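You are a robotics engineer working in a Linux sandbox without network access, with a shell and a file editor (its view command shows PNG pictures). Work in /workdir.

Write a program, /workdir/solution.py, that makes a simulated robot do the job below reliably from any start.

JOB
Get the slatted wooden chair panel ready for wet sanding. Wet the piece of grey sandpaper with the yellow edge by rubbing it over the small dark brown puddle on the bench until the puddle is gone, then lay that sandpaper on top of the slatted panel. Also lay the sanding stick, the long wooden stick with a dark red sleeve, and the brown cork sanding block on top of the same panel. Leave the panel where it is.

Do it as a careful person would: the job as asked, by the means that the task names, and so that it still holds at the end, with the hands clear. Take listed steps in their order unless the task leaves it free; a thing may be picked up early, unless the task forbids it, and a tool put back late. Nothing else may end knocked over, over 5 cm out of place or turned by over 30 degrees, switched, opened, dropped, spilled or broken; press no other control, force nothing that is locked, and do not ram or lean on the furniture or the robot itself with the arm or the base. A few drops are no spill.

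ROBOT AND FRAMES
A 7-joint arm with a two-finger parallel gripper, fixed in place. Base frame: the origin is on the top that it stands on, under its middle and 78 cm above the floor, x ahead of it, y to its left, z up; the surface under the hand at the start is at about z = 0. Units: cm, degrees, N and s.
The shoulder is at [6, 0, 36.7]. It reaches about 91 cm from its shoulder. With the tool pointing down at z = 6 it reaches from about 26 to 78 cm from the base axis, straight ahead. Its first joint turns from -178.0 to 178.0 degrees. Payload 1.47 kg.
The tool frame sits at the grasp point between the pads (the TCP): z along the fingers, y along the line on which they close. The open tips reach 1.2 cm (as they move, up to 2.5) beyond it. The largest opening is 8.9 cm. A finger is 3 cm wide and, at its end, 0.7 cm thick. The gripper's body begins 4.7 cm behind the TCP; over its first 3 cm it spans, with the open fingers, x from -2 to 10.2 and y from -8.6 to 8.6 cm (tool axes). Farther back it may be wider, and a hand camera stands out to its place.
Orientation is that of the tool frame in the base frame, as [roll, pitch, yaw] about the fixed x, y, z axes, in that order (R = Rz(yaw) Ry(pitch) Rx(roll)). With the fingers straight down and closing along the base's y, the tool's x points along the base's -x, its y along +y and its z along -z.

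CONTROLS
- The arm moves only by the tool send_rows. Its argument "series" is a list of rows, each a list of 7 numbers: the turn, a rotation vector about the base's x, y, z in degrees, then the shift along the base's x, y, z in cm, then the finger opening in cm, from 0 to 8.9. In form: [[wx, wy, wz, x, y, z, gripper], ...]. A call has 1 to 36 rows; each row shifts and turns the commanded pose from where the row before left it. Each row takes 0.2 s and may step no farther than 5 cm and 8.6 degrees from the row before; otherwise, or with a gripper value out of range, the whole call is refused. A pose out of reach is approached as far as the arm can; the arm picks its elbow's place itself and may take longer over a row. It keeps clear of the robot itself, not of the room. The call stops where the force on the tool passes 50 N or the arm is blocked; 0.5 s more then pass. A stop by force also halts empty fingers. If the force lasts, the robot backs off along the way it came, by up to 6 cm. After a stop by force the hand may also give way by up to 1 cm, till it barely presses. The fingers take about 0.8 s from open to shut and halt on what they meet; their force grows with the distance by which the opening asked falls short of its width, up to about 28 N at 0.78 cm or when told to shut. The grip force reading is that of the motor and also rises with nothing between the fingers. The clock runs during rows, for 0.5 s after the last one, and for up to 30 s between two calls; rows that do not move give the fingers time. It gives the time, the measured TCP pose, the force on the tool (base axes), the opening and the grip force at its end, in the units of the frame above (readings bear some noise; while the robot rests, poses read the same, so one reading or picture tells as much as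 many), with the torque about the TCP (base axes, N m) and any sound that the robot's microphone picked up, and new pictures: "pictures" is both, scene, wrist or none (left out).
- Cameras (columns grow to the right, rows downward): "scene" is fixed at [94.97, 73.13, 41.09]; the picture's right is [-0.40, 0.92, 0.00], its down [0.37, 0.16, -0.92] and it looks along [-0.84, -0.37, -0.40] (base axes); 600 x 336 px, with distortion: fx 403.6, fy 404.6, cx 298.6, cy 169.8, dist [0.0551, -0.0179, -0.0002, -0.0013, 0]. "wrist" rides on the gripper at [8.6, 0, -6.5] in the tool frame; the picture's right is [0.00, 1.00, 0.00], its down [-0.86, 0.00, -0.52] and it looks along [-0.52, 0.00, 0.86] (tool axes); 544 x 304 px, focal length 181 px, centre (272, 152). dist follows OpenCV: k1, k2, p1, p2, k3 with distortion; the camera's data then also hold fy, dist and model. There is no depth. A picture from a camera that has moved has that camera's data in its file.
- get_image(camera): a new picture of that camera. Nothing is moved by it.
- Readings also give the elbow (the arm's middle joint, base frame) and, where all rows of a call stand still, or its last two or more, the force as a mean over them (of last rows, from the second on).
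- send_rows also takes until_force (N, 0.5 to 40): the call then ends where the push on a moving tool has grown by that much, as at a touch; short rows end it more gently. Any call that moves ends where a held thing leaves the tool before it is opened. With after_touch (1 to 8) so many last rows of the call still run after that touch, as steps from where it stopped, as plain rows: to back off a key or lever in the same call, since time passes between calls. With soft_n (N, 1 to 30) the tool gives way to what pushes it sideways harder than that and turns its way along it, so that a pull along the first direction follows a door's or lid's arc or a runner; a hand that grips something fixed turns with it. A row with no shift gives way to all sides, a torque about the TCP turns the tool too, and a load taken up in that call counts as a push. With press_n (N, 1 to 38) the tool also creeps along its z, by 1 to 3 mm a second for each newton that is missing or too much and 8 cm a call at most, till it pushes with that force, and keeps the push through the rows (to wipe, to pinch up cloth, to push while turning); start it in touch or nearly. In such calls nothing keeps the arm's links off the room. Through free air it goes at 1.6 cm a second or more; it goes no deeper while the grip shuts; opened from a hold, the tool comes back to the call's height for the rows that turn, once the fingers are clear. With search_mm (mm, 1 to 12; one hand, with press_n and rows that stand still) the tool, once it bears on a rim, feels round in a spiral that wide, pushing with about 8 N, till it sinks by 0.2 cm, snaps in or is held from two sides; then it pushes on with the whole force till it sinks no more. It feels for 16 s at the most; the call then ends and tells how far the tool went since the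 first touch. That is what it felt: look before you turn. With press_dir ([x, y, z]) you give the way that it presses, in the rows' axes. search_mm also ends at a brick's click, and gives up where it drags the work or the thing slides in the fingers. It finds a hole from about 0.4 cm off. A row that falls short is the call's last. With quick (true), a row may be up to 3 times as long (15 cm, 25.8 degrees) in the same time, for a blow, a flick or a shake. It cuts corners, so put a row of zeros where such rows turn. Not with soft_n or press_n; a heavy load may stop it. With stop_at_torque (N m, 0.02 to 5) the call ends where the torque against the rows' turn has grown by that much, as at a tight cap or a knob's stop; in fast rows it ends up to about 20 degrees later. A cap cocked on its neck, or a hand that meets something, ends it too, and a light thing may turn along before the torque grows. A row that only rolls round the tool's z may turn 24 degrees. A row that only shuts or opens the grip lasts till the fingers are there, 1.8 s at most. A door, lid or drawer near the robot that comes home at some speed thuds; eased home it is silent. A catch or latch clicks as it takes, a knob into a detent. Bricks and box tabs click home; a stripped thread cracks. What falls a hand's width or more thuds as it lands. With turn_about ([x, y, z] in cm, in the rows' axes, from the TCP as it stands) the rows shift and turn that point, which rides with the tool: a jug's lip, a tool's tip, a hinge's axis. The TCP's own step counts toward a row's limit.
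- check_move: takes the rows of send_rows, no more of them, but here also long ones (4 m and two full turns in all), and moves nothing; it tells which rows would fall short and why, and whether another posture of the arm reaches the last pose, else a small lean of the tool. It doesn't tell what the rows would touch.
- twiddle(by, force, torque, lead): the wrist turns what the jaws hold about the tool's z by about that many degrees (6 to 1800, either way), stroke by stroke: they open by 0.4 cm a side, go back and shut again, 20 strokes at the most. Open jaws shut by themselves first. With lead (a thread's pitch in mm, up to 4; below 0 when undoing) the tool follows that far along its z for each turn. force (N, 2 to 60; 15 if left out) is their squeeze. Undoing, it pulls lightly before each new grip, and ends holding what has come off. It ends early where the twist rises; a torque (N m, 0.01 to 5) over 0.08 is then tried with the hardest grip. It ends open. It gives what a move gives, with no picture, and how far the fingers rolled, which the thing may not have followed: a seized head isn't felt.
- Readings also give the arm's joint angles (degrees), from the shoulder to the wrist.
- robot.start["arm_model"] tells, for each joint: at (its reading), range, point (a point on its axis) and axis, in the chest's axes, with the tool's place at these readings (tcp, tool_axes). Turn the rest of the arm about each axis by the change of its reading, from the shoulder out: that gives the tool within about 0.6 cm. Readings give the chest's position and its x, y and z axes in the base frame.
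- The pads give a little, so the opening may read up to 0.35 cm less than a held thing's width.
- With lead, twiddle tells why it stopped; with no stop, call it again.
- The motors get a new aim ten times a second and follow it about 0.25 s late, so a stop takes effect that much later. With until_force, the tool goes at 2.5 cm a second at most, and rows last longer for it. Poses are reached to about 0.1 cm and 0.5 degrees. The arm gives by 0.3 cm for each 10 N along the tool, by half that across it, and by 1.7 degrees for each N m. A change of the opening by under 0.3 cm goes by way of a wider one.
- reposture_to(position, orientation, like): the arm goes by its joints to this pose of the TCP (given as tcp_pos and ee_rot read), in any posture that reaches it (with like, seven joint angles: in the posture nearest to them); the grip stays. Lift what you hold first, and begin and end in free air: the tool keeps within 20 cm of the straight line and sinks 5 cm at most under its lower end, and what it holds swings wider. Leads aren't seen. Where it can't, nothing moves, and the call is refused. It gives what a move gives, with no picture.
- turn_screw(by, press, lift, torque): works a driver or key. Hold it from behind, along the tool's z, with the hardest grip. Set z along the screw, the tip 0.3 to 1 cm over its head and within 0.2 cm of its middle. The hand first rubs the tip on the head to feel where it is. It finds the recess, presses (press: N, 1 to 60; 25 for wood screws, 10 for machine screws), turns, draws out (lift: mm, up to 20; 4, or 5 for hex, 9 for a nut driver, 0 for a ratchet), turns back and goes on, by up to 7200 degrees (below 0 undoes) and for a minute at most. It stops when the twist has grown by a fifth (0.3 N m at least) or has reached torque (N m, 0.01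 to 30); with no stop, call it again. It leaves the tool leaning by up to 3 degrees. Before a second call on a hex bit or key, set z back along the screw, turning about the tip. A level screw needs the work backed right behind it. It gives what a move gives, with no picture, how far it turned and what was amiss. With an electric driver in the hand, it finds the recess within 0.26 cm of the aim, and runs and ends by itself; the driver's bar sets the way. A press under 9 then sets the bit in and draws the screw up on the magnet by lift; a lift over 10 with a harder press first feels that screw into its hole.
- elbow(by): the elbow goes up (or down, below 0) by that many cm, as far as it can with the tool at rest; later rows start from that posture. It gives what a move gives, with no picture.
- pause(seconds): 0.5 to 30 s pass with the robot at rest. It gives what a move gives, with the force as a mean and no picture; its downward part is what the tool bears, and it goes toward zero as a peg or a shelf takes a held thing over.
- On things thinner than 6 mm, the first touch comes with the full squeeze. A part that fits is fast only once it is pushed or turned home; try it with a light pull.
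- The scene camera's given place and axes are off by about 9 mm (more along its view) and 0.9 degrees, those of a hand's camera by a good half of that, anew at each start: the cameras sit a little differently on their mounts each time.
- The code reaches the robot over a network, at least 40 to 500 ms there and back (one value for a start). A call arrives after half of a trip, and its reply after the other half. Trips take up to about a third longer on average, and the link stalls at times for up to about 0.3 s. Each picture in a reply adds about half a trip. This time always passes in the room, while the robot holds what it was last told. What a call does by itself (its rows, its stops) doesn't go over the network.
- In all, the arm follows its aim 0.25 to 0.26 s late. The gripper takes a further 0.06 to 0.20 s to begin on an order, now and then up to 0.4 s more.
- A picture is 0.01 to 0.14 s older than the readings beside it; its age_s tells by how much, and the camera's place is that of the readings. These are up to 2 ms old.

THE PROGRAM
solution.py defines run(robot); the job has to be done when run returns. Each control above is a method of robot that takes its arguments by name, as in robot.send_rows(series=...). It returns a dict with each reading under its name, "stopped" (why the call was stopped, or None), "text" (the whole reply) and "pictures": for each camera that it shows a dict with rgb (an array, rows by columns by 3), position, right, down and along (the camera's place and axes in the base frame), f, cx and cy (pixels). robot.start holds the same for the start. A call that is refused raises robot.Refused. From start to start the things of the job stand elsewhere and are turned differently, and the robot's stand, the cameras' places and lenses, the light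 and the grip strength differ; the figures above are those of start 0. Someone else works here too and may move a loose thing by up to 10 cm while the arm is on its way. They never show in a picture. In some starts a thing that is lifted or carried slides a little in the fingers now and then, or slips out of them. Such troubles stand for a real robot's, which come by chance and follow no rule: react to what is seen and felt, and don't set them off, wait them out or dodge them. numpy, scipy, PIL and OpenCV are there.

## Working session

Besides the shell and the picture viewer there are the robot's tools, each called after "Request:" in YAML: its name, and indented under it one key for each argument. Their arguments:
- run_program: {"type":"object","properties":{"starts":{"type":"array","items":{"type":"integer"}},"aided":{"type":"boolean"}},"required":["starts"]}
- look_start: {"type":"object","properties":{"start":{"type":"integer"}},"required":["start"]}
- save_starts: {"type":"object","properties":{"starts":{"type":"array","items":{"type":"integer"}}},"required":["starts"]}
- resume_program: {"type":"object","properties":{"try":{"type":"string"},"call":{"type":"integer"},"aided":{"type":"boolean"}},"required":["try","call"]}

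Start 0 reads:
time_s: 0.0
tcp_pos: [27.74, 39.76, 25.07]
ee_rot: [-180.0, 0.0, 179.9]
contact_force: [-0.5, 0.5, 0.0]
moment: [-0.02, 0.03, -0.03]
width: 8.88
grip_force: 0.0
joint angles: [55.2, 2.4, 6.2, 127.5, -0.3, 50.1, -118.4]
elbow: [9.39, 5.51, 65.94]
chest position: [0.0, -0.01, 36.7]
chest axes: [[1.0, -0.0004, 0.0], [0.0004, 1.0, 0.0], [0.0, 0.0, 1.0]]
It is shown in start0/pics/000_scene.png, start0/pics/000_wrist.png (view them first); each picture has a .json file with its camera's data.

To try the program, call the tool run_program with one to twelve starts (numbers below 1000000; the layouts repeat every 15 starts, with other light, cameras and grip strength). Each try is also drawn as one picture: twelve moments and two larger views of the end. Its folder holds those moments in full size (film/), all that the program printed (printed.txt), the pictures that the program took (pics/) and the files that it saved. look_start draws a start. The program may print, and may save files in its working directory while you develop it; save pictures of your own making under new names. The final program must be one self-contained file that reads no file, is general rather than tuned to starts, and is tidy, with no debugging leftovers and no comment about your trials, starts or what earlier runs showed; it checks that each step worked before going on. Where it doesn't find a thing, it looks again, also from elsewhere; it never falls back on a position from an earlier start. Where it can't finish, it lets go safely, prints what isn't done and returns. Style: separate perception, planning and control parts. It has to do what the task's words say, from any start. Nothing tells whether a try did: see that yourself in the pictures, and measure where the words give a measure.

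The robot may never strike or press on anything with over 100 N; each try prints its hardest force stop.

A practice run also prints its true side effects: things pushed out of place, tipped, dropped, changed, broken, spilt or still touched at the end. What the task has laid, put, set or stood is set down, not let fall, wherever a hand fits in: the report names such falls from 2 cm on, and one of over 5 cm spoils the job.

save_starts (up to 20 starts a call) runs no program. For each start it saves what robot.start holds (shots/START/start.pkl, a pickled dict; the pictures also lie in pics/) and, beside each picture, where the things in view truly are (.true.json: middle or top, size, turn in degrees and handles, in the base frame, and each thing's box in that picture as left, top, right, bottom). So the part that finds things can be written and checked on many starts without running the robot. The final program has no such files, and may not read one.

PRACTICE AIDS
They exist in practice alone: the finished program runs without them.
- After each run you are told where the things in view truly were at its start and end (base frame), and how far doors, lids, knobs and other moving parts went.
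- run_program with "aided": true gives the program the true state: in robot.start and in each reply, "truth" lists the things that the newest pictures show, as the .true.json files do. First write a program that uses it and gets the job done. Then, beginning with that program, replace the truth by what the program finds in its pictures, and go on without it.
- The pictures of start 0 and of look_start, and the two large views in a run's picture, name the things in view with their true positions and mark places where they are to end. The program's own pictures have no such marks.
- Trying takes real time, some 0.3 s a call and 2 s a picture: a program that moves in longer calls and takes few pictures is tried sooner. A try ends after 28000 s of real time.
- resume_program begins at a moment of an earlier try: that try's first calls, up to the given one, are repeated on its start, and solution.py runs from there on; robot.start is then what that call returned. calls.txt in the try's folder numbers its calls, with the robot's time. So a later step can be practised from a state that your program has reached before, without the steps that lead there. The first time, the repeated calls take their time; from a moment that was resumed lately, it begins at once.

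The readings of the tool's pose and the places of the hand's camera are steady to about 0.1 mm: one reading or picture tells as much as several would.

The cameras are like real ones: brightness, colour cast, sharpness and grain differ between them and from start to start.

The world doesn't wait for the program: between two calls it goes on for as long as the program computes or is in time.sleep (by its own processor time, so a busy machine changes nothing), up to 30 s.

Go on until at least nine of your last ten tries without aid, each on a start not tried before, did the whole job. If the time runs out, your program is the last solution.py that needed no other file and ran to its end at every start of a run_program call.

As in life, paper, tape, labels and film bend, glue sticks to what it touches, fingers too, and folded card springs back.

```bash
cd /workdir; ls -laR . | head -50; cat start0/pics/*.json; nproc; free -g; python3 -c "import cv2, numpy, scipy; print(cv2.__version__, numpy.__version__, scipy.__version__)"; pip list 2>/dev/null
```

```text
.:
total 16
drwxr-xr-x  4 agent agent 4096 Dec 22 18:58 .
drwxr-xr-x 22 root  root  4096 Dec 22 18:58 ..
drwxr-xr-x  2 agent agent 4096 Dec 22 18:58 pics
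drwxr-xr-x  3 agent agent 4096 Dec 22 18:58 start0

./pics:
total 8
drwxr-xr-x 2 agent agent 4096 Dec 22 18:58 .
drwxr-xr-x 4 agent agent 4096 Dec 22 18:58 ..

./start0:
total 12
drwxr-xr-x 3 agent agent 4096 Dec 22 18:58 .
drwxr-xr-x 4 agent agent 4096 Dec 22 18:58 ..
drwxr-xr-x 2 agent agent 4096 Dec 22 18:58 pics

./start0/pics:
total 604
drwxr-xr-x 2 agent agent   4096 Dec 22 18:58 .
drwxr-xr-x 3 agent agent   4096 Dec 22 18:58 ..
-rw-r--r-- 1 agent agent    273 Jan  1  1970 000_scene.json
-rw-r--r-- 1 agent agent 314574 Jan  1  1970 000_scene.png
-rw-r--r-- 1 agent agent    190 Jan  1  1970 000_wrist.json
-rw-r--r-- 1 agent agent 284296 Jan  1  1970 000_wrist.png
{"position": [94.97, 73.13, 41.09], "right": [-0.403, 0.9152, 0.0], "down": [0.3681, 0.1621, -0.9156], "along": [-0.8379, -0.369, -0.4022], "f": 403.6, "cx": 298.6, "cy": 169.8, "fy": 404.6, "dist": [0.0551, -0.0179, -0.0002, -0.0013, 0], "model": "radial", "age_s": 0.051}{"position": [19.06, 39.7, 31.4], "right": [0.0027, 1.0, 0.0004], "down": [0.8558, -0.0026, 0.5173], "along": [0.5173, -0.001, -0.8558], "f": 180.7, "cx": 272.0, "cy": 152.0, "age_s": 0.015}2
               total        used        free      shared  buff/cache   available
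Mem:               3           0           3           0           0           3
Swap:              0           0           0
4.12.0 2.3.5 1.16.1
```

View /workdir/start0/pics/000_scene.png

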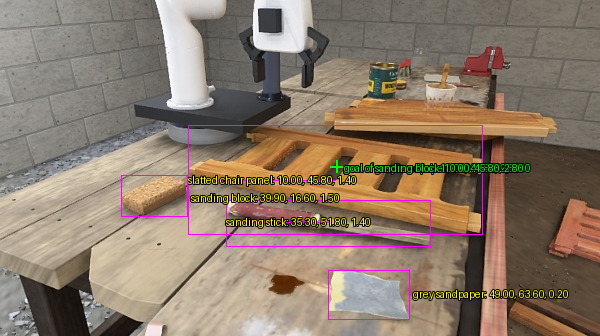

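View /workdir/start0/pics/000_wrist.png

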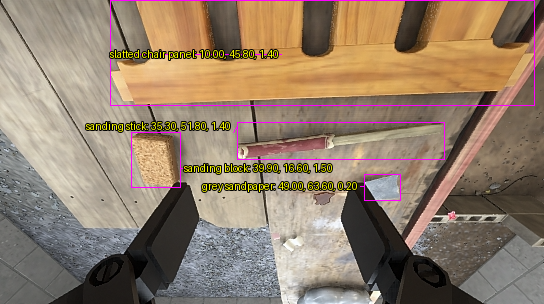

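Request:
save_starts:
  starts: [0,1,2,3,4,5,6,7,8,9,10,11,12,13,14,15,16,17,18,19]

```text
shots/0: start.pkl, pics/000_scene.true.json, pics/000_wrist.true.json
shots/1: start.pkl, pics/000_scene.true.json, pics/000_wrist.true.json
shots/2: start.pkl, pics/000_scene.true.json, pics/000_wrist.true.json
shots/3: start.pkl, pics/000_scene.true.json, pics/000_wrist.true.json
shots/4: start.pkl, pics/000_scene.true.json, pics/000_wrist.true.json
shots/5: start.pkl, pics/000_scene.true.json, pics/000_wrist.true.json
shots/6: start.pkl, pics/000_scene.true.json, pics/000_wrist.true.json
shots/7: start.pkl, pics/000_scene.true.json, pics/000_wrist.true.json
shots/8: start.pkl, pics/000_scene.true.json, pics/000_wrist.true.json
shots/9: start.pkl, pics/000_scene.true.json, pics/000_wrist.true.json
shots/10: start.pkl, pics/000_scene.true.json, pics/000_wrist.true.json
shots/11: start.pkl, pics/000_scene.true.json, pics/000_wrist.true.json
shots/12: start.pkl, pics/000_scene.true.json, pics/000_wrist.true.json
shots/13: start.pkl, pics/000_scene.true.json, pics/000_wrist.true.json
shots/14: start.pkl, pics/000_scene.true.json, pics/000_wrist.true.json
shots/15: start.pkl, pics/000_scene.true.json, pics/000_wrist.true.json
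shots/16: start.pkl, pics/000_scene.true.json, pics/000_wrist.true.json
shots/17: start.pkl, pics/000_scene.true.json, pics/000_wrist.true.json
shots/18: start.pkl, pics/000_scene.true.json, pics/000_wrist.true.json
shots/19: start.pkl, pics/000_scene.true.json, pics/000_wrist.true.json
```

```bash
cd /workdir; ls shots/0 shots/0/pics; cat shots/0/pics/*.true.json; python3 -c "
import pickle
d=pickle.load(open('shots/0/start.pkl','rb'))
for k,v in d.items():
    if k=='pictures':
        for c,p in v.items(): print(c,{a:(b if a!='rgb' else b.shape) for a,b in p.items()})
    else: print(k,repr(v))
"
mkdir -p tmp; python3 -c "
import cv2,numpy as np
for cam in ['scene','wrist']:
  for part,(a,b) in enumerate([(0,9),(9,18)]):
    ims=[cv2.imread(f'shots/{i}/pics/000_{cam}.png') for i in range(a,b)]
    print([i.shape for i in ims])
    for i,im in enumerate(ims): cv2.putText(im,str(a+i),(5,25),0,0.8,(0,255,255),2)
    cv2.imwrite(f'tmp/m_{cam}{part}.png',np.vstack([np.hstack(ims[i*3:i*3+3]) for i in range(3)]))
"
```

```text
shots/0:
pics
start.pkl

shots/0/pics:
000_scene.json
000_scene.png
000_scene.true.json
000_wrist.json
000_wrist.png
000_wrist.true.json
{"time_s": 0.0, "things": [{"name": "grey sandpaper", "centre": [49.0, 63.6, 0.2], "corners": [[46.9, 57.9, 1.1], [54.2, 59.6, 0.0], [51.4, 70.0, 0.4], [44.2, 67.3, 0.2]], "top_z": 1.1, "own_corners": [[51.4, 70.0, 0.4], [44.2, 67.3, 0.2], [46.9, 57.9, 1.1], [54.2, 59.6, 0.0]], "lies_open": 1.0, "box": [328, 270, 409, 319]}, {"name": "slatted chair panel", "centre": [10.0, 45.8, 1.4], "size": [62.2, 34.5, 2.7], "yaw": 92.0, "tilt": 0, "foot_top_z": [0.0, 2.7], "box": [188, 125, 482, 234]}, {"name": "sanding stick", "centre": [35.3, 51.8, 1.4], "size": [36.6, 2.8, 2.7], "yaw": -82.0, "tilt": 0, "foot_top_z": [0.0, 2.7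], "box": [226, 200, 430, 246]}, {"name": "sanding block", "centre": [39.9, 16.6, 1.5], "size": [11.0, 6.2, 3.0], "yaw": -8.0, "tilt": 0, "foot_top_z": [0.0, 3.0], "box": [121, 175, 187, 216]}]}{"time_s": 0.0, "things": [{"name": "grey sandpaper", "centre": [49.0, 63.6, 0.2], "corners": [[46.9, 57.9, 1.1], [54.2, 59.6, 0.0], [51.4, 70.0, 0.4], [44.2, 67.3, 0.2]], "top_z": 1.1, "own_corners": [[51.4, 70.0, 0.4], [44.2, 67.3, 0.2], [46.9, 57.9, 1.1], [54.2, 59.6, 0.0]], "lies_open": 1.0, "box": [364, 174, 400, 200]}, {"name": "slatted chair panel", "centre": [10.0, 45.8, 1.4], "size": [62.2, 34.5, 2.7], "yaw": 92.0, "tilt": 0, "foot_top_z": [0.0, 2.7], "box": [110, 0, 534, 105]}, {"name": "sanding stick", "centre": [35.3, 51.8, 1.4], "size": [36.6, 2.8, 2.7], "yaw": -82.0, "tilt": 0, "foot_top_z": [0.0, 2.7], "box": [237, 122, 444, 159]}, {"name": "sanding block", "centre": [39.9, 16.6, 1.5], "size": [11.0, 6.2, 3.0], "yaw": -8.0, "tilt": 0, "foot_top_z": [0.0, 3.0], "box": [131, 132, 180, 187]}]}stopped None
text 'time_s: 0.0\ntcp_pos: [27.74, 39.76, 25.07]\nee_rot: [-180.0, 0.0, 179.9]\ncontact_force: [-0.5, 0.5, 0.0]\nmoment: [-0.02, 0.03, -0.03]\nwidth: 8.88\ngrip_force: 0.0\njoint angles: [55.2, 2.4, 6.2, 127.5, -0.3, 50.1, -118.4]\nelbow: [9.39, 5.51, 65.94]\nchest position: [0.0, -0.01, 36.7]\nchest axes: [[1.0, -0.0004, 0.0], [0.0004, 1.0, 0.0], [0.0, 0.0, 1.0]]'
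time_s 0.0
tcp_pos [27.74, 39.76, 25.07]
ee_rot [-180.0, 0.0, 179.9]
contact_force [-0.5, 0.5, 0.0]
moment [-0.02, 0.03, -0.03]
width 8.88
grip_force 0.0
joint angles [55.2, 2.4, 6.2, 127.5, -0.3, 50.1, -118.4]
elbow [9.39, 5.51, 65.94]
chest position [0.0, -0.01, 36.7]
chest axes [[1.0, -0.0004, 0.0], [0.0004, 1.0, 0.0], [0.0, 0.0, 1.0]]
scene {'position': array([94.97, 73.13, 41.09]), 'right': array([-0.403 ,  0.9152,  0.    ]), 'down': array([ 0.3681,  0.1621, -0.9156]), 'along': array([-0.8379, -0.369 , -0.4022]), 'f': 403.6, 'cx': 298.6, 'cy': 169.8, 'fy': 404.6, 'dist': array([ 0.0551, -0.0179, -0.0002, -0.0013,  0.    ]), 'model': 'radial', 'age_s': 0.051, 'rgb': (336, 600, 3)}
wrist {'position': array([19.06, 39.7 , 31.4 ]), 'right': array([2.7e-03, 1.0e+00, 4.0e-04]), 'down': array([ 0.8558, -0.0026,  0.5173]), 'along': array([ 0.5173, -0.001 , -0.8558]), 'f': 180.7, 'cx': 272.0, 'cy': 152.0, 'age_s': 0.015, 'rgb': (304, 544, 3)}
arm_model {'at': [55.17, 2.37, 6.23, 127.53, -0.34, 50.12, -118.36], 'range': [[-175.0, 175.0], [-116.0, 118.0], [-175.0, 175.0], [-3.0, 181.0], [-175.0, 175.0], [-95.0, 178.0], [-175.0, 175.0]], 'point': [[6.0, 0.0, 0.0], [6.0, 0.0, 0.0], [6.69, 0.99, 29.28], [9.2, 5.6, 29.06], [24.1, 33.07, 13.05], [24.1, 33.07, 13.05], [27.72, 39.75, 3.35]], 'axis': [[0.0, 0.0, 1.0], [-0.8208, 0.5712, 0.0], [0.0236, 0.0339, 0.9991], [-0.8779, 0.4789, 0.0045], [0.3649, 0.6751, -0.6412], [-0.8797, 0.4755, -0.0001], [0.0001, 0.0, -1.0]], 'slides': [False, False, False, False, False, False, False], 'tcp': [27.72, 39.76, -11.63], 'tool_axes': [[-1.0, 0.0006, -0.0001], [0.0006, 1.0, 0.0], [0.0001, 0.0, -1.0]]}
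[(336, 600, 3), (336, 600, 3), (336, 600, 3), (336, 600, 3), (336, 600, 3), (336, 600, 3), (336, 600, 3), (336, 600, 3), (336, 600, 3)]
[(336, 600, 3), (336, 600, 3), (336, 600, 3), (336, 600, 3), (336, 600, 3), (336, 600, 3), (336, 600, 3), (336, 600, 3), (336, 600, 3)]
[(304, 544, 3), (304, 544, 3), (304, 544, 3), (304, 544, 3), (304, 544, 3), (304, 544, 3), (304, 544, 3), (304, 544, 3), (304, 544, 3)]
[(304, 544, 3), (304, 544, 3), (304, 544, 3), (304, 544, 3), (304, 544, 3), (304, 544, 3), (304, 544, 3), (304, 544, 3), (304, 544, 3)]
```

View /workdir/tmp/m_scene0.png

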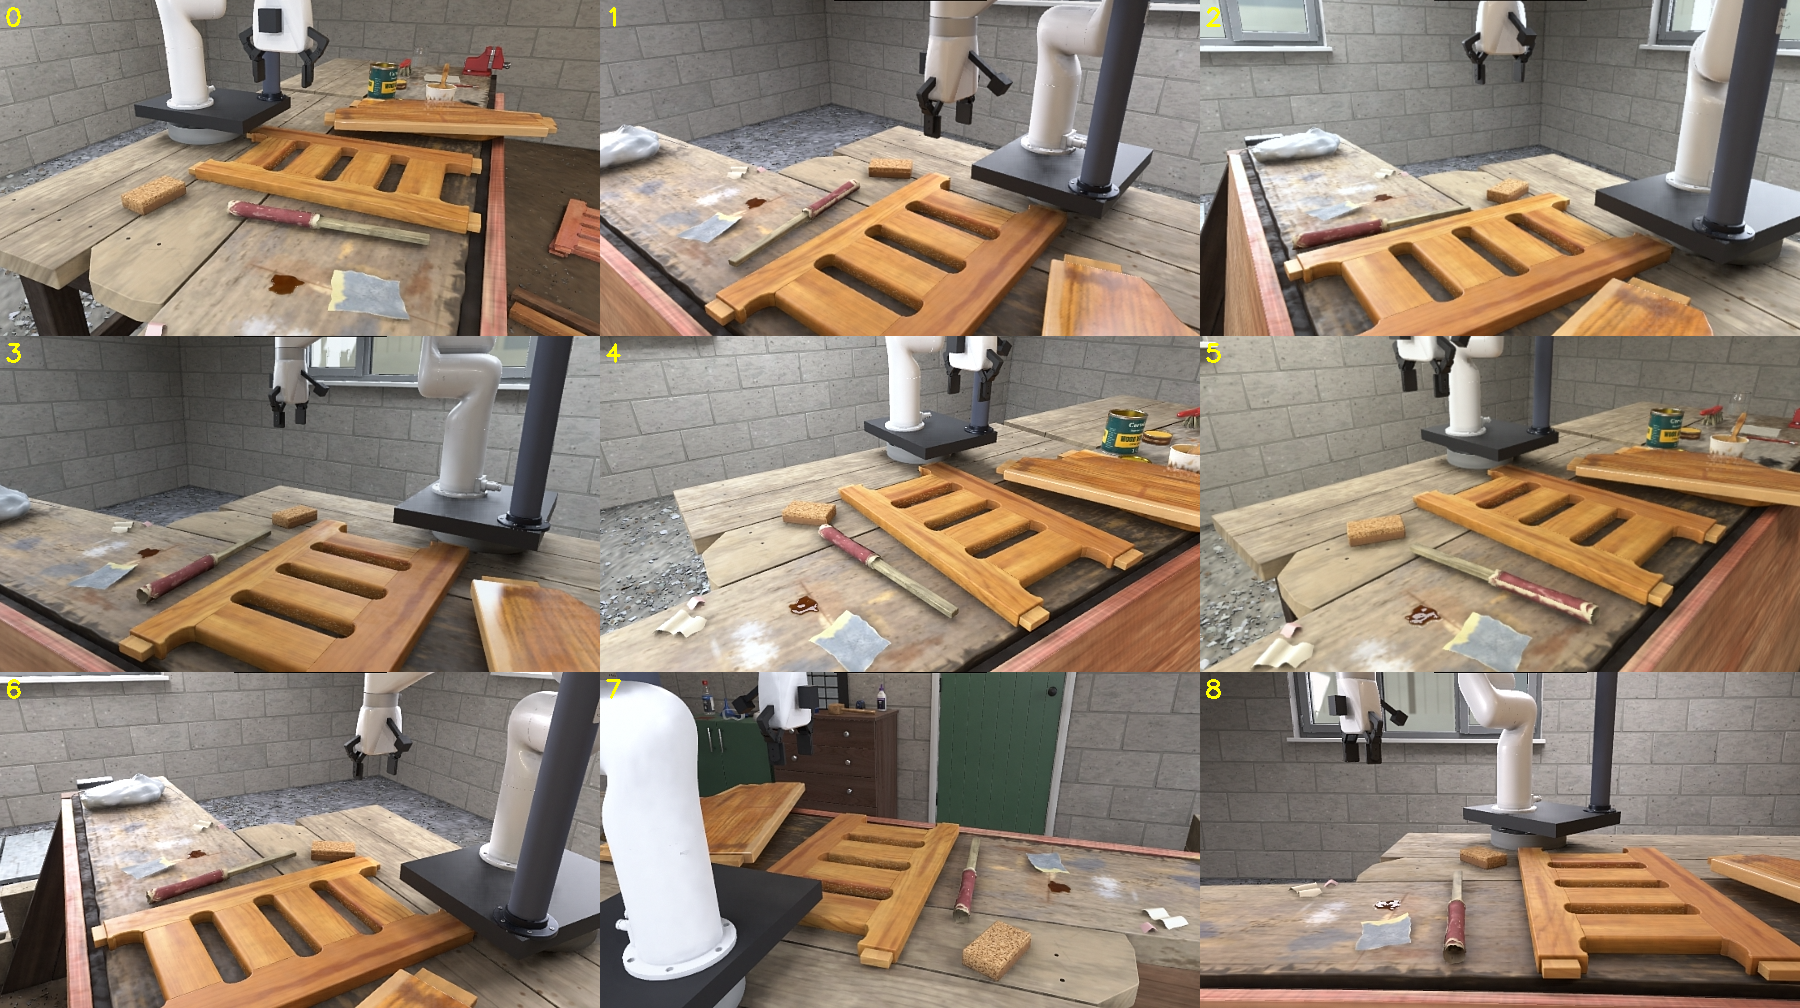

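View /workdir/tmp/m_scene1.png

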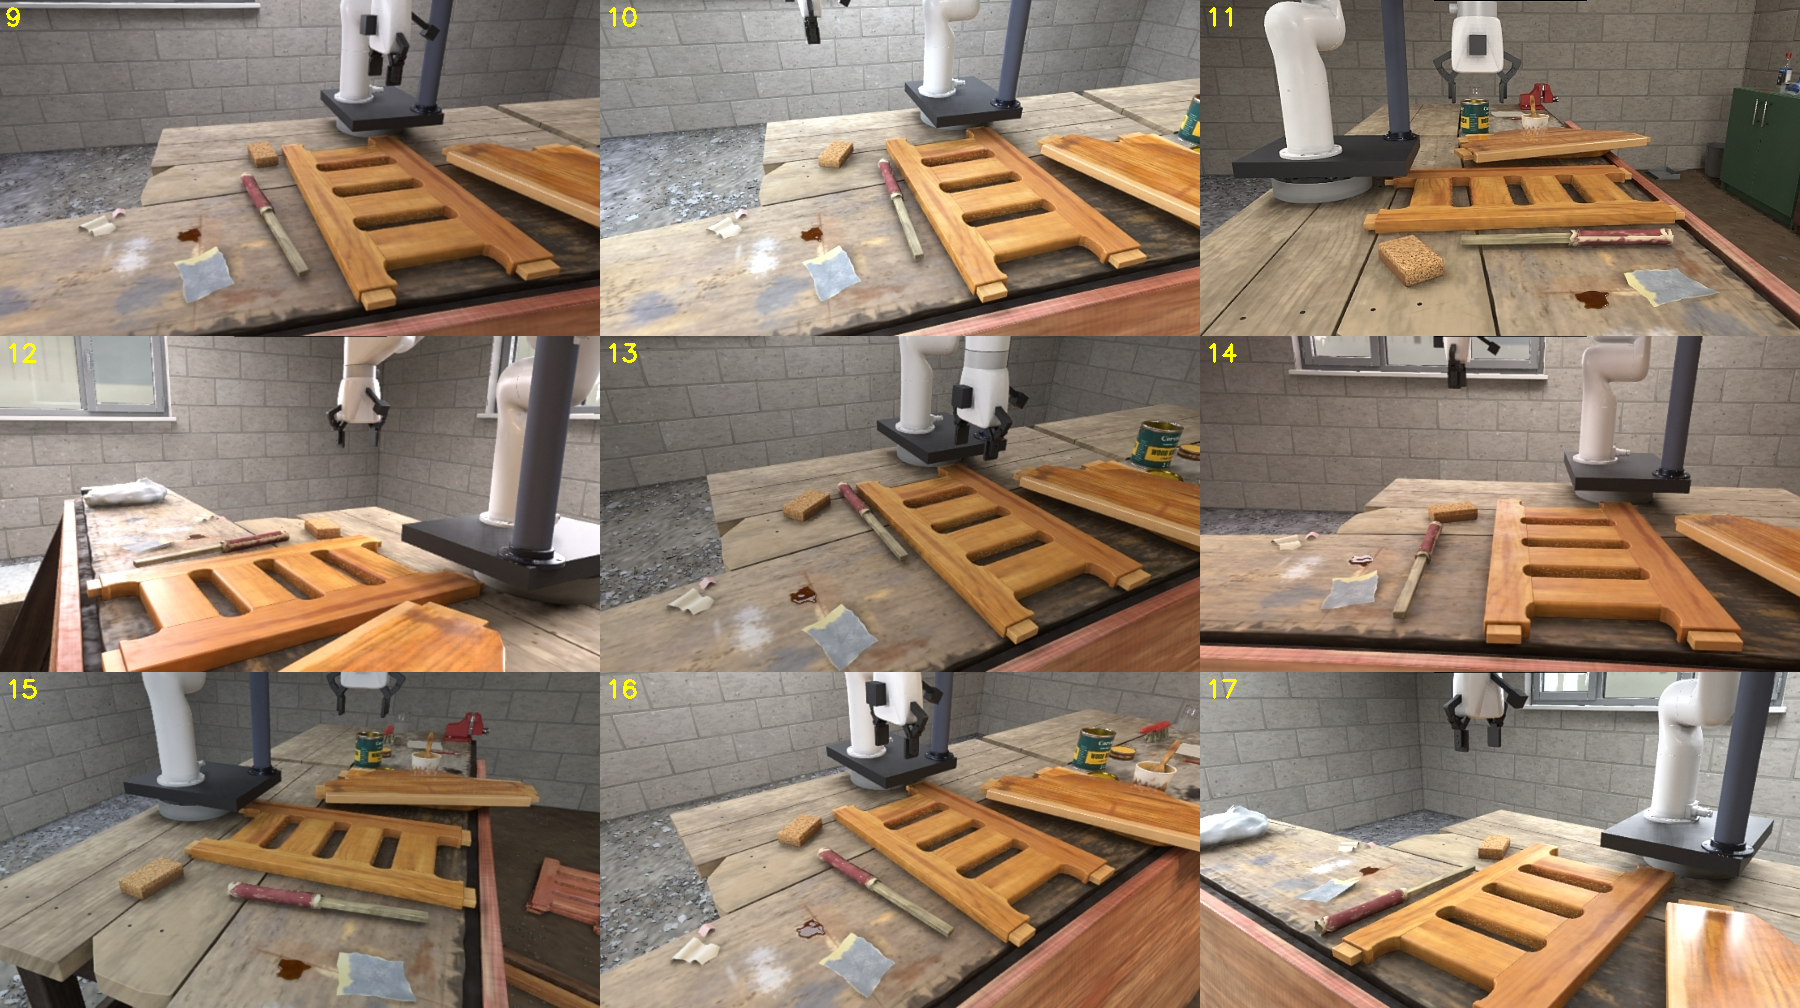

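View /workdir/tmp/m_wrist0.png

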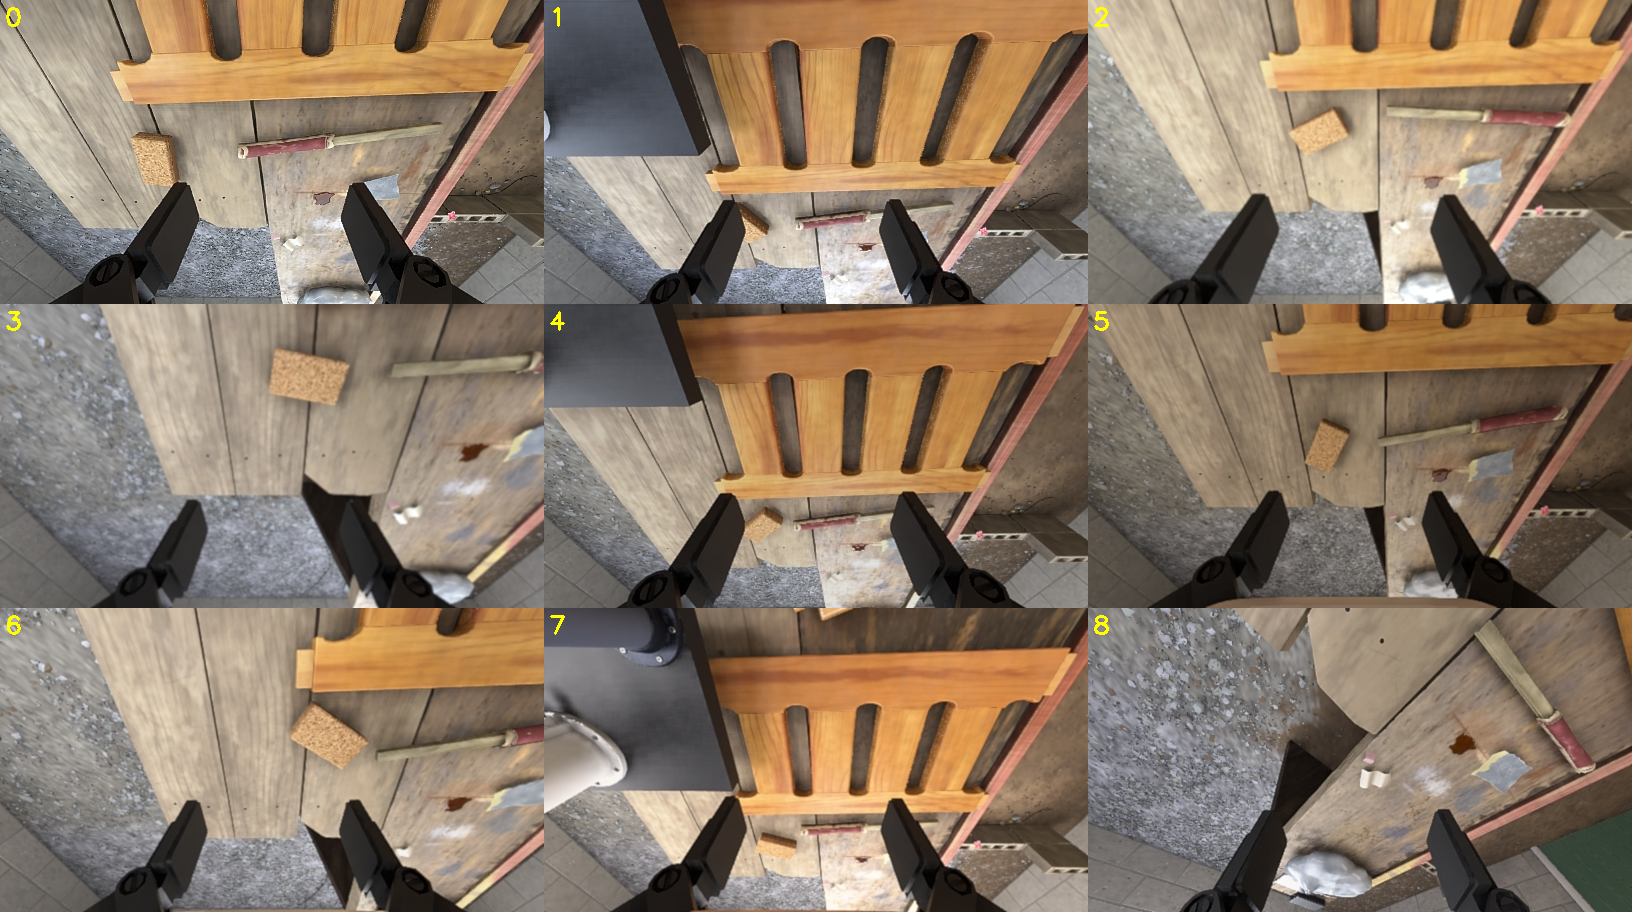

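```bash
cd /workdir; python3 -c "
import pickle,json
for i in range(20):
    d=pickle.load(open(f'shots/{i}/start.pkl','rb'))
    t={x['name']:x for c in ['scene','wrist'] for x in json.load(open(f'shots/{i}/pics/000_{c}.true.json'))['things']}
    print(i,d['tcp_pos'],d['ee_rot'],d['chest position'],d['pictures']['scene']['position'],d['pictures']['scene']['f'],d['pictures']['wrist']['f'])
    for n,x in t.items():
        print('    ',n[-9:],x['centre'],x.get('size',x.get('own_corners')),x.get('yaw',x.get('top_z')))
"
```

```text
0 [27.74, 39.76, 25.07] [-180.0, 0.0, 179.9] [0.0, -0.01, 36.7] [94.97 73.13 41.09] 403.6 180.7
     sandpaper [49.0, 63.6, 0.2] [[51.4, 70.0, 0.4], [44.2, 67.3, 0.2], [46.9, 57.9, 1.1], [54.2, 59.6, 0.0]] 1.1
     air panel [10.0, 45.8, 1.4] [62.2, 34.5, 2.7] 92.0
     ing stick [35.3, 51.8, 1.4] [36.6, 2.8, 2.7] -82.0
     ing block [39.9, 16.6, 1.5] [11.0, 6.2, 3.0] -8.0
1 [10.27, 36.77, 23.94] [-180.0, 0.0, 180.0] [0.0, -0.02, 36.71] [-31.33  99.82  48.34] 443.5 180.7
     sandpaper [49.0, 63.6, 0.2] [[51.4, 70.0, 0.4], [44.2, 67.3, 0.2], [46.9, 57.9, 1.1], [54.2, 59.6, 0.0]] 1.1
     air panel [10.0, 45.8, 1.4] [62.2, 34.5, 2.7] 92.0
     ing stick [36.2, 50.7, 1.4] [36.6, 2.8, 2.7] -80.0
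     ing block [39.0, 19.6, 1.5] [11.0, 6.2, 3.0] -146.0
2 [33.71, 32.18, 31.15] [180.0, 0.0, -180.0] [-0.01, 0.0, 36.7] [-47.11  83.48  41.01] 443.5 180.7
     sandpaper [54.0, 63.6, 0.2] [[56.4, 70.0, 0.4], [49.2, 67.3, 0.2], [51.9, 57.9, 1.1], [59.2, 59.6, 0.0]] 1.1
     air panel [15.0, 45.8, 1.4] [62.2, 34.5, 2.7] 92.0
     ing stick [37.9, 56.2, 1.4] [36.6, 2.8, 2.7] 87.0
     ing block [41.8, 24.1, 1.5] [11.0, 6.2, 3.0] 117.0
3 [47.63, 11.69, 25.24] [-180.0, 0.0, 179.9] [0.01, 0.0, 36.7] [-20.23 109.31  37.78] 443.5 180.7
     sandpaper [54.0, 63.6, 0.2] [[56.4, 70.0, 0.4], [49.2, 67.3, 0.2], [51.9, 57.9, 1.1], [59.2, 59.6, 0.0]] 1.1
     air panel [15.0, 45.8, 1.4] [62.2, 34.5, 2.7] 92.0
     ing stick [40.5, 48.0, 1.4] [36.6, 2.8, 2.7] 93.0
     ing block [42.4, 16.9, 1.5] [11.0, 6.2, 3.0] -100.0
4 [15.36, 38.55, 28.09] [180.0, 0.0, -180.0] [0.0, 0.01, 36.7] [ 77.84 105.68  45.92] 401.9 180.7
     sandpaper [59.0, 63.6, 0.2] [[61.4, 70.0, 0.4], [54.2, 67.3, 0.2], [56.9, 57.9, 1.1], [64.2, 59.6, 0.0]] 1.1
     air panel [20.0, 45.8, 1.4] [62.2, 34.5, 2.7] 92.0
     ing stick [46.2, 50.7, 1.4] [36.6, 2.8, 2.7] -80.0
     ing block [49.0, 23.3, 1.5] [11.0, 6.2, 3.0] -46.0
5 [42.91, 30.94, 29.87] [-180.0, 0.0, 179.9] [0.01, -0.02, 36.71] [90.67 96.79 40.35] 406.3 180.7
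     sandpaper [59.0, 63.6, 0.2] [[61.4, 70.0, 0.4], [54.2, 67.3, 0.2], [56.9, 57.9, 1.1], [64.2, 59.6, 0.0]] 1.1
     air panel [20.0, 45.8, 1.4] [62.2, 34.5, 2.7] 92.0
     ing stick [48.5, 53.3, 1.4] [36.6, 2.8, 2.7] 101.0
     ing block [52.9, 24.0, 1.5] [11.0, 6.2, 3.0] 154.0
6 [37.55, 11.93, 21.67] [180.0, 0.0, 179.9] [0.01, 0.02, 36.71] [-47.49  74.41  48.78] 443.5 180.7
     sandpaper [54.0, 63.6, 0.2] [[56.4, 70.0, 0.4], [49.2, 67.3, 0.2], [51.9, 57.9, 1.1], [59.2, 59.6, 0.0]] 1.1
     air panel [15.0, 45.8, 1.4] [62.2, 34.5, 2.7] 92.0
     ing stick [41.0, 48.1, 1.4] [36.6, 2.8, 2.7] 100.0
     ing block [40.3, 21.0, 1.5] [11.0, 6.2, 3.0] -122.0
7 [1.35, 36.1, 27.58] [-180.0, 0.0, 179.9] [-0.0, 0.01, 36.7] [ 47.15 -36.57  43.95] 443.5 180.7
     sandpaper [49.0, 63.6, 0.2] [[51.4, 70.0, 0.4], [44.2, 67.3, 0.2], [46.9, 57.9, 1.1], [54.2, 59.6, 0.0]] 1.1
     air panel [10.0, 45.8, 1.4] [62.2, 34.5, 2.7] 92.0
     ing stick [33.6, 50.9, 1.4] [36.6, 2.8, 2.7] -85.0
     ing block [42.7, 24.6, 1.5] [11.0, 6.2, 3.0] 69.0
8 [48.69, -2.59, 25.47] [180.0, 0.0, -180.0] [-0.0, -0.01, 36.7] [91.22 85.86 29.07] 443.5 180.7
     sandpaper [62.0, 28.0, 0.2] [[68.2, 30.9, 0.4], [61.2, 34.1, 0.2], [56.4, 25.5, 1.1], [62.8, 21.5, 0.0]] 1.1
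     air panel [21.7, 43.0, 1.4] [62.2, 34.5, 2.7] 47.0
     ing stick [48.5, 28.5, 1.4] [36.6, 2.8, 2.7] 51.0
     ing block [24.5, 8.0, 1.5] [11.0, 6.2, 3.0] -94.0
     per scrap [58.3, -0.4, 0.4] [[59.9, 0.0, 0.1], [57.7, 1.1, 0.0], [56.6, -0.9, 0.0], [59.1, -1.8, 0.1]] 0.9
     per scrap [63.6, 0.9, 0.6] [[65.8, 3.4, 0.3], [61.9, 4.2, 0.4], [61.4, -2.0, 0.0], [66.0, -2.4, 0.1]] 1.2
9 [14.0, 39.08, 26.09] [-180.0, 0.0, 179.9] [0.01, 0.01, 36.68] [ 48.44 116.54  43.86] 378.0 180.7
     sandpaper [54.0, 63.6, 0.2] [[56.4, 70.0, 0.4], [49.2, 67.3, 0.2], [51.9, 57.9, 1.1], [59.2, 59.6, 0.0]] 1.1
     air panel [15.0, 45.8, 1.4] [62.2, 34.5, 2.7] 92.0
     ing stick [41.2, 50.7, 1.4] [36.6, 2.8, 2.7] -80.0
     ing block [38.8, 19.3, 1.5] [11.0, 6.2, 3.0] 96.0
10 [45.4, 8.97, 31.58] [-180.0, 0.0, -180.0] [0.02, 0.0, 36.69] [ 49.12 112.73  49.7 ] 367.5 180.7
     sandpaper [49.0, 63.6, 0.2] [[51.4, 70.0, 0.4], [44.2, 67.3, 0.2], [46.9, 57.9, 1.1], [54.2, 59.6, 0.0]] 1.1
     air panel [10.0, 45.8, 1.4] [62.2, 34.5, 2.7] 92.0
     ing stick [32.0, 47.1, 1.4] [36.6, 2.8, 2.7] -92.0
     ing block [43.1, 20.0, 1.5] [11.0, 6.2, 3.0] -119.0
11 [15.09, 36.77, 23.78] [-180.0, 0.0, 180.0] [0.0, 0.01, 36.7] [105.16  34.88  33.59] 443.5 180.7
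     sandpaper [49.0, 63.6, 0.2] [[51.4, 70.0, 0.4], [44.2, 67.3, 0.2], [46.9, 57.9, 1.1], [54.2, 59.6, 0.0]] 1.1
     air panel [10.0, 45.8, 1.4] [62.2, 34.5, 2.7] 92.0
     ing stick [34.7, 51.6, 1.4] [36.6, 2.8, 2.7] 90.0
     ing block [41.2, 25.5, 1.5] [11.0, 6.2, 3.0] -149.0
12 [39.79, 15.32, 24.27] [-180.0, 0.0, 179.9] [-0.01, -0.0, 36.7] [-52.21  76.6   32.42] 443.5 180.7
     sandpaper [54.0, 63.6, 0.2] [[56.4, 70.0, 0.4], [49.2, 67.3, 0.2], [51.9, 57.9, 1.1], [59.2, 59.6, 0.0]] 1.1
     air panel [15.0, 45.8, 1.4] [62.2, 34.5, 2.7] 92.0
     ing stick [41.2, 50.7, 1.4] [36.6, 2.8, 2.7] -80.0
     ing block [46.0, 21.2, 1.5] [11.0, 6.2, 3.0] 170.0
13 [19.24, 48.19, 21.56] [180.0, 0.0, 180.0] [0.01, -0.0, 36.71] [ 66.91 107.52  46.86] 391.8 180.7
     sandpaper [54.0, 63.6, 0.2] [[56.4, 70.0, 0.4], [49.2, 67.3, 0.2], [51.9, 57.9, 1.1], [59.2, 59.6, 0.0]] 1.1
     air panel [15.0, 45.8, 1.4] [62.2, 34.5, 2.7] 92.0
     ing stick [36.2, 32.8, 1.4] [36.6, 2.8, 2.7] -90.0
     ing block [47.7, 20.9, 1.5] [11.0, 6.2, 3.0] 37.0
14 [43.87, 12.31, 31.59] [-180.0, 0.0, -180.0] [0.01, -0.01, 36.7] [ 26.41 127.05  35.43] 443.5 180.7
     sandpaper [54.0, 63.6, 0.2] [[56.4, 70.0, 0.4], [49.2, 67.3, 0.2], [51.9, 57.9, 1.1], [59.2, 59.6, 0.0]] 1.1
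     air panel [15.0, 45.8, 1.4] [62.2, 34.5, 2.7] 92.0
     ing stick [44.7, 54.5, 1.4] [36.6, 2.8, 2.7] -87.0
     ing block [43.6, 25.6, 1.5] [11.0, 6.2, 3.0] -156.0
15 [1.04, 48.33, 30.73] [-180.0, 0.0, -180.0] [-0.0, -0.01, 36.69] [95.42 69.49 44.49] 398.1 180.7
     sandpaper [49.0, 63.6, 0.2] [[51.4, 70.0, 0.4], [44.2, 67.3, 0.2], [46.9, 57.9, 1.1], [54.2, 59.6, 0.0]] 1.1
     air panel [10.0, 45.8, 1.4] [62.2, 34.5, 2.7] 92.0
     ing stick [35.3, 51.8, 1.4] [36.6, 2.8, 2.7] -82.0
     ing block [39.9, 16.6, 1.5] [11.0, 6.2, 3.0] -8.0
     est board [-33.8, 59.6, 4.1] [64.0, 28.1, 2.7] 109.0
16 [25.44, 42.27, 26.6] [180.0, 0.0, -180.0] [0.0, -0.01, 36.7] [ 68.89 100.07  50.41] 373.4 180.7
     sandpaper [49.0, 63.6, 0.2] [[51.4, 70.0, 0.4], [44.2, 67.3, 0.2], [46.9, 57.9, 1.1], [54.2, 59.6, 0.0]] 1.1
     air panel [10.0, 45.8, 1.4] [62.2, 34.5, 2.7] 92.0
     ing stick [36.2, 50.7, 1.4] [36.6, 2.8, 2.7] -80.0
     ing block [39.0, 19.6, 1.5] [11.0, 6.2, 3.0] -146.0
17 [31.72, 41.36, 29.83] [-180.0, 0.0, 180.0] [0.0, -0.0, 36.7] [-26.35 107.5   39.45] 443.5 180.7
     sandpaper [54.0, 63.6, 0.2] [[56.4, 70.0, 0.4], [49.2, 67.3, 0.2], [51.9, 57.9, 1.1], [59.2, 59.6, 0.0]] 1.1
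     air panel [15.0, 45.8, 1.4] [62.2, 34.5, 2.7] 92.0
     ing stick [37.9, 56.2, 1.4] [36.6, 2.8, 2.7] 87.0
     ing block [41.8, 24.1, 1.5] [11.0, 6.2, 3.0] 117.0
18 [37.4, 11.61, 23.33] [-180.0, 0.0, 180.0] [-0.01, 0.01, 36.71] [-37.18  96.77  33.92] 443.5 180.7
     sandpaper [54.0, 63.6, 0.2] [[56.4, 70.0, 0.4], [49.2, 67.3, 0.2], [51.9, 57.9, 1.1], [59.2, 59.6, 0.0]] 1.1
     air panel [15.0, 45.8, 1.4] [62.2, 34.5, 2.7] 92.0
     ing stick [40.5, 48.0, 1.4] [36.6, 2.8, 2.7] 93.0
     ing block [42.4, 16.9, 1.5] [11.0, 6.2, 3.0] -100.0
19 [44.37, 6.21, 29.98] [-180.0, 0.0, 180.0] [-0.01, -0.01, 36.71] [110.43  51.88  40.73] 425.5 180.7
     sandpaper [59.0, 63.6, 0.2] [[61.4, 70.0, 0.4], [54.2, 67.3, 0.2], [56.9, 57.9, 1.1], [64.2, 59.6, 0.0]] 1.1
     air panel [20.0, 45.8, 1.4] [62.2, 34.5, 2.7] 92.0
     ing stick [46.2, 50.7, 1.4] [36.6, 2.8, 2.7] -80.0
     ing block [49.0, 23.3, 1.5] [11.0, 6.2, 3.0] -46.0
```

```bash
cd /workdir; mkdir -p dev; cat > dev/base.py <<'EOF'
import numpy as np, cv2, pickle, json
from scipy.spatial.transform import Rotation as Rot

def rpy(a): return Rot.from_euler('xyz', a, degrees=True).as_matrix()
def tool_R(xaz, tilt=0., taz=0.):
    """tool pointing down, x axis at azimuth xaz; then leaned so that the tip points toward taz"""
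    c,s=np.cos(np.radians(xaz)),np.sin(np.radians(xaz))
    R=np.array([[c,s,0],[s,-c,0],[0,0,-1.]]).T
    ax=np.array([np.sin(np.radians(taz)),-np.cos(np.radians(taz)),0])
    return Rot.from_rotvec(ax*np.radians(tilt)).as_matrix()@R
def az(p): return np.degrees(np.arctan2(p[1],p[0]-6))
def unit(a): return np.array([np.cos(np.radians(a)),np.sin(np.radians(a)),0])
class Arm:
    def __init__(s,robot):
        s.r=robot; s.last=robot.start; s.g=8.9 if robot.start['width']>8.5 else 0.; s.n=0
    @property
    def p(s): return np.array(s.last['tcp_pos'])
    @property
    def R(s): return rpy(s.last['ee_rot'])
    def send(s,rows,tag='',**k):
        s.last=s.r.send_rows(series=[[float(x) for x in r] for r in rows],**k); l=s.last
        print(tag,'t',l['time_s'],'p',l['tcp_pos'],'r',l['ee_rot'],'F',l['contact_force'],'w',l['width'],'gf',l['grip_force'],'stop',l['stopped'],'q',l['joint angles'])
        return l
    def rows(s,p,R=None,step=4.5,rstep=8.):
        d=np.array(p)-s.p
        w=np.zeros(3) if R is None else Rot.from_matrix(R@s.R.T).as_rotvec(degrees=True)
        n=int(max(1,np.ceil(np.linalg.norm(d)/step),np.ceil(np.linalg.norm(w)/rstep)))
        return [list(w/n)+list(d/n)+[s.g]]*n
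    def go(s,p,R=None,g=None,step=4.5,tag='go',**k):
        if g is not None: s.g=g
        rows=s.rows(p,R,step)
        while len(rows)>36:
            s.send(rows[:36]); rows=rows[36:]
        return s.send(rows,tag,**k)
    def grip(s,g,n=1,**k):
        s.g=g
        return s.send([[0]*6+[g]]*n,'grip',**k)
    def truth(s,name):
        for t in s.last.get('truth',[]) if isinstance(s.last.get('truth'),list) else s.last['truth']['things']:
            if name in t['name']: return t
EOF
cat > dev/e1.py <<'EOF'
def run(robot):
    a=Arm(robot)
    print(robot.start['truth'])
    sp=np.array(a.truth('sandpaper')['centre'])
    z=az(sp); u=unit(z); S=np.array([6,0,0.])
    a.go(S+u*45+[0,0,30],tool_R(z+90))
    a.go(S+u*50+[0,0,30],tool_R(z,30,z),pictures='both')
    print(a.last['text'])
    a.go(S+u*66+[0,0,20],tool_R(z,30,z),pictures='both')
    a.go(S+u*68+[0,0,8],tool_R(z,30,z),pictures='both')
    a.go(S+u*68+[0,0,8],tool_R(z,30,z),g=0,pictures='both')
    a.grip(0,3,pictures='both')
    a.go(S+u*68+[0,0,8],tool_R(z+90,20,z),g=8.9,pictures='both')
    a.go(S+u*40+[0,0,30],tool_R(z,30,z))
    a.go(S+unit(85)*40+[0,0,30],tool_R(85,30,85),pictures='both')
    print(robot.check_move(series=[[0,0,0,0,50,-20,8.9]]))
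EOF
cat dev/base.py dev/e1.py > solution.py
```

```text
(no output)
```

Request:
run_program:
  starts: [0]
  aided: true

```text
start 0: the program ran to its end; ended at 23 s after 10 calls; force stops 0; side effects: none; picture: runs/002_start0/film.png
truly, at the start (base frame, cm): grey sandpaper middle [49.0, 63.6, 0.2], its own corners [[51.4, 70.0, 0.4], [44.2, 67.3, 0.2], [46.9, 57.9, 1.1], [54.2, 59.6, 0.0]], 100% lying open; slatted chair panel middle [10.0, 45.8, 1.4], turned 92.0 degrees; sanding stick middle [35.3, 51.8, 1.4], turned -82.0 degrees; sanding block middle [39.9, 16.6, 1.5], turned -8.0 degrees
truly, at the end (base frame, cm): grey sandpaper middle [49.0, 63.6, 0.2], its own corners [[51.4, 70.0, 0.4], [44.2, 67.3, 0.2], [46.9, 57.9, 1.1], [54.2, 59.6, 0.0]], 100% lying open; slatted chair panel middle [10.0, 45.8, 1.4], turned 92.0 degrees; sanding stick middle [35.3, 51.8, 1.4], turned -82.0 degrees; sanding block middle [39.9, 16.6, 1.5], turned -8.0 degrees
.88 gf 0.1 stop None q [43.2, -7.7, 13.3, 142.6, 6.6, 14.8, -5.2]
time_s: 4.9
tcp_pos: [33.9, 41.46, 30.1]
ee_rot: [-179.7, -30.2, 56.1]
contact_force: [0.7, 0.0, -0.2]
moment: [0.03, 0.02, 0.02]
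width: 8.88
grip_force: 0.1
joint angles: [43.2, -7.7, 13.3, 142.6, 6.6, 14.8, -5.2]
elbow: [6.02, 1.67, 66.46]
joints allow a turn about the tool's z of: [220.0, -180.0]
chest position: [0.0, -0.01, 36.7]
chest axes: [[1.0, 0.0, 0.0], [0.0, 1.0, 0.0], [0.0, 0.0, 1.0]]
go t 7.3 p [42.8, 54.46, 19.66] r [179.9, -29.8, 55.9] F [0.4, 0.2, -0.1] w 8.88 gf 0.0 stop None q [48.9, 30.9, 6.4, 110.4, -13.7, 9.2, 10.5]
go t 9.2 p [43.79, 56.31, 8.35] r [180.0, -29.8, 55.9] F [-0.4, 0.0, -0.8] w 8.88 gf 0.1 stop None q [53.2, 48.8, 1.2, 101.7, -14.9, -0.3, 12.9]
go t 11.0 p [44.24, 56.22, 7.97] r [-179.8, -30.0, 56.0] F [-0.5, 0.0, -0.1] w 0.0 gf 22.8 stop None q [52.2, 49.6, 1.9, 101.1, -15.1, -0.7, 12.1]
grip t 12.8 p [44.25, 56.27, 8.01] r [-179.8, -30.1, 56.0] F [-0.6, 0.1, -0.4] w 0.0 gf 22.8 stop None q [52.2, 49.6, 2.0, 101.0, -15.1, -0.7, 12.2]
go t 16.3 p [44.48, 56.56, 7.88] r [159.6, 0.0, 146.2] F [-0.2, 0.5, 0.1] w 8.87 gf 0.0 stop None q [34.0, 55.0, 24.6, 89.5, -44.7, 23.2, -61.9]
go t 20.0 p [28.51, 33.15, 29.83] r [-179.6, -29.8, 55.5] F [0.4, 0.3, 0.3] w 8.87 gf 0.1 stop None q [21.7, -33.8, 38.8, 157.9, 46.3, 25.4, -33.0]
go t 22.1 p [9.46, 39.71, 30.13] r [180.0, -30.1, 85.3] F [0.3, -0.1, 0.0] w 8.87 gf 0.0 stop None q [44.2, -38.2, 44.9, 157.2, 53.6, 29.8, -38.5]
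{'stopped': None, 'text': 'would fall short: row 1 (row 1: the arm is stretched; short by 7.1 cm and 0.0 degrees; no clear posture reaches the last pose from here)', 'would fall short': 'row 1 (row 1: the arm is stretched; short by 7.1 cm and 0.0 degrees; no clear posture reaches the last pose from here)', 'truth': [{'name': 'grey sandpaper', 'centre': [49.0, 63.6, 0.2], 'corners': [[46.9, 57.9, 1.1], [54.2, 59.6, 0.0], [51.4, 70.0, 0.4], [44.2, 67.3, 0.2]], 'top_z': 1.1, 'own_corners': [[51.4, 70.0, 0.4], [44.2, 67.3, 0.2], [46.9, 57.9, 1.1], [54.2, 59.6, 0.0]], 'lies_open': 1.0}, {'name': 'slatted chair panel', 'centre': [10.0, 45.8, 1.4], 'size': [62.2, 34.5, 2.7], 'yaw': 92.0, 'tilt': 0, 'foot_top_z': [0.0, 2.7]}, {'name': 'sanding stick', 'centre': [35.3, 51.8, 1.4], 'size': [36.6, 2.8, 2.7], 'yaw': -82.0, 'tilt': 0, 'foot_top_z': [0.0, 2.7]}, {'name': 'sanding block', 'centre': [39.9, 16.6, 1.5], 'size': [11.0, 6.2, 3.0], 'yaw': -8.0, 'tilt': 0, 'foot_top_z': [0.0, 3.0]}], 'pictures': {}}
```

```bash
cd /workdir; ls -R runs/002_start0 | head -60; head -c 2500 runs/002_start0/printed.txt | tail -c 1500; cat runs/002_start0/calls.txt
cat > dev/mont.py <<'EOF'
import sys,cv2,numpy as np,glob
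out,cols,scale=sys.argv[1],int(sys.argv[2]),float(sys.argv[3])
fs=sys.argv[4:]
ims=[]
for f in fs:
    im=cv2.imread(f); im=cv2.resize(im,None,fx=scale,fy=scale,interpolation=cv2.INTER_CUBIC if scale>1 else cv2.INTER_AREA)
    p=f.split('/'); cv2.putText(im,(p[-3] if len(p)>2 else '')+' '+p[-1][:-4],(4,14),0,0.45,(0,255,255),1); ims.append(im)
H=max(i.shape[0] for i in ims); W=max(i.shape[1] for i in ims)
rows=(len(ims)+cols-1)//cols
M=np.zeros((rows*H,cols*W,3),np.uint8)
for k,im in enumerate(ims): M[k//cols*H:k//cols*H+im.shape[0],k%cols*W:k%cols*W+im.shape[1]]=im
cv2.imwrite(out,M)
EOF
python3 dev/mont.py tmp/a.png 2 1.5 runs/002_start0/pics/*wrist.png
```

```text
runs/002_start0:
calls.txt
film
film.png
pics
printed.txt
solution.py

runs/002_start0/film:
00_0s.png
01_5s.png
02_5s.png
03_7s.png
04_9s.png
05_11s.png
06_11s.png
07_13s.png
08_16s.png
09_22s.png
10_22s.png
11_23s.png

runs/002_start0/pics:
000_scene.json
000_scene.png
000_wrist.json
000_wrist.png
002_scene.json
002_scene.png
002_wrist.json
002_wrist.png
003_scene.json
003_scene.png
003_wrist.json
003_wrist.png
004_scene.json
004_scene.png
004_wrist.json
004_wrist.png
005_scene.json
005_scene.png
005_wrist.json
005_wrist.png
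006_scene.json
006_scene.png
006_wrist.json
006_wrist.png
007_scene.json
007_scene.png
007_wrist.json
007_wrist.png
009_scene.json
009_scene.png
009_wrist.json
009_wrist.png
1]
ee_rot: [-179.7, -30.2, 56.1]
contact_force: [0.7, 0.0, -0.2]
moment: [0.03, 0.02, 0.02]
width: 8.88
grip_force: 0.1
joint angles: [43.2, -7.7, 13.3, 142.6, 6.6, 14.8, -5.2]
elbow: [6.02, 1.67, 66.46]
joints allow a turn about the tool's z of: [220.0, -180.0]
chest position: [0.0, -0.01, 36.7]
chest axes: [[1.0, 0.0, 0.0], [0.0, 1.0, 0.0], [0.0, 0.0, 1.0]]
go t 7.3 p [42.8, 54.46, 19.66] r [179.9, -29.8, 55.9] F [0.4, 0.2, -0.1] w 8.88 gf 0.0 stop None q [48.9, 30.9, 6.4, 110.4, -13.7, 9.2, 10.5]
go t 9.2 p [43.79, 56.31, 8.35] r [180.0, -29.8, 55.9] F [-0.4, 0.0, -0.8] w 8.88 gf 0.1 stop None q [53.2, 48.8, 1.2, 101.7, -14.9, -0.3, 12.9]
go t 11.0 p [44.24, 56.22, 7.97] r [-179.8, -30.0, 56.0] F [-0.5, 0.0, -0.1] w 0.0 gf 22.8 stop None q [52.2, 49.6, 1.9, 101.1, -15.1, -0.7, 12.1]
grip t 12.8 p [44.25, 56.27, 8.01] r [-179.8, -30.1, 56.0] F [-0.6, 0.1, -0.4] w 0.0 gf 22.8 stop None q [52.2, 49.6, 2.0, 101.0, -15.1, -0.7, 12.2]
go t 16.3 p [44.48, 56.56, 7.88] r [159.6, 0.0, 146.2] F [-0.2, 0.5, 0.1] w 8.87 gf 0.0 stop None q [34.0, 55.0, 24.6, 89.5, -44.7, 23.2, -61.9]
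go t 20.0 p [28.51, 33.15, 29.83] r [-179.6, -29.8, 55.5] F [0.4, 0.3, 0.3] w 8.87 gf 0.1 stop None q [21.7, -33.8, 38.8, 157.9, 46.3, 25.4, -33.0]
go t 22.1 p [9.46, 39.71, 30.13] r [180.0, -30.1, 85.3] F [0.3, -0.1, 0.0] w 8.87 gf 0.0 stop None q [44.2, -38.2, 44.9, 157.2, 53.6, 29.8, -38.5]
{'stopped': None, 'text': 'would fall short: row 1 (row 1: the arm is stretched; short by 7.1 cm and 0.0 degrees; 1 1.7 s send_rows
2 4.9 s send_rows
3 7.3 s send_rows
4 9.2 s send_rows
5 11.0 s send_rows
6 12.8 s send_rows
7 16.3 s send_rows
8 20.0 s send_rows
9 22.1 s send_rows
10 22.7 s check_move
```

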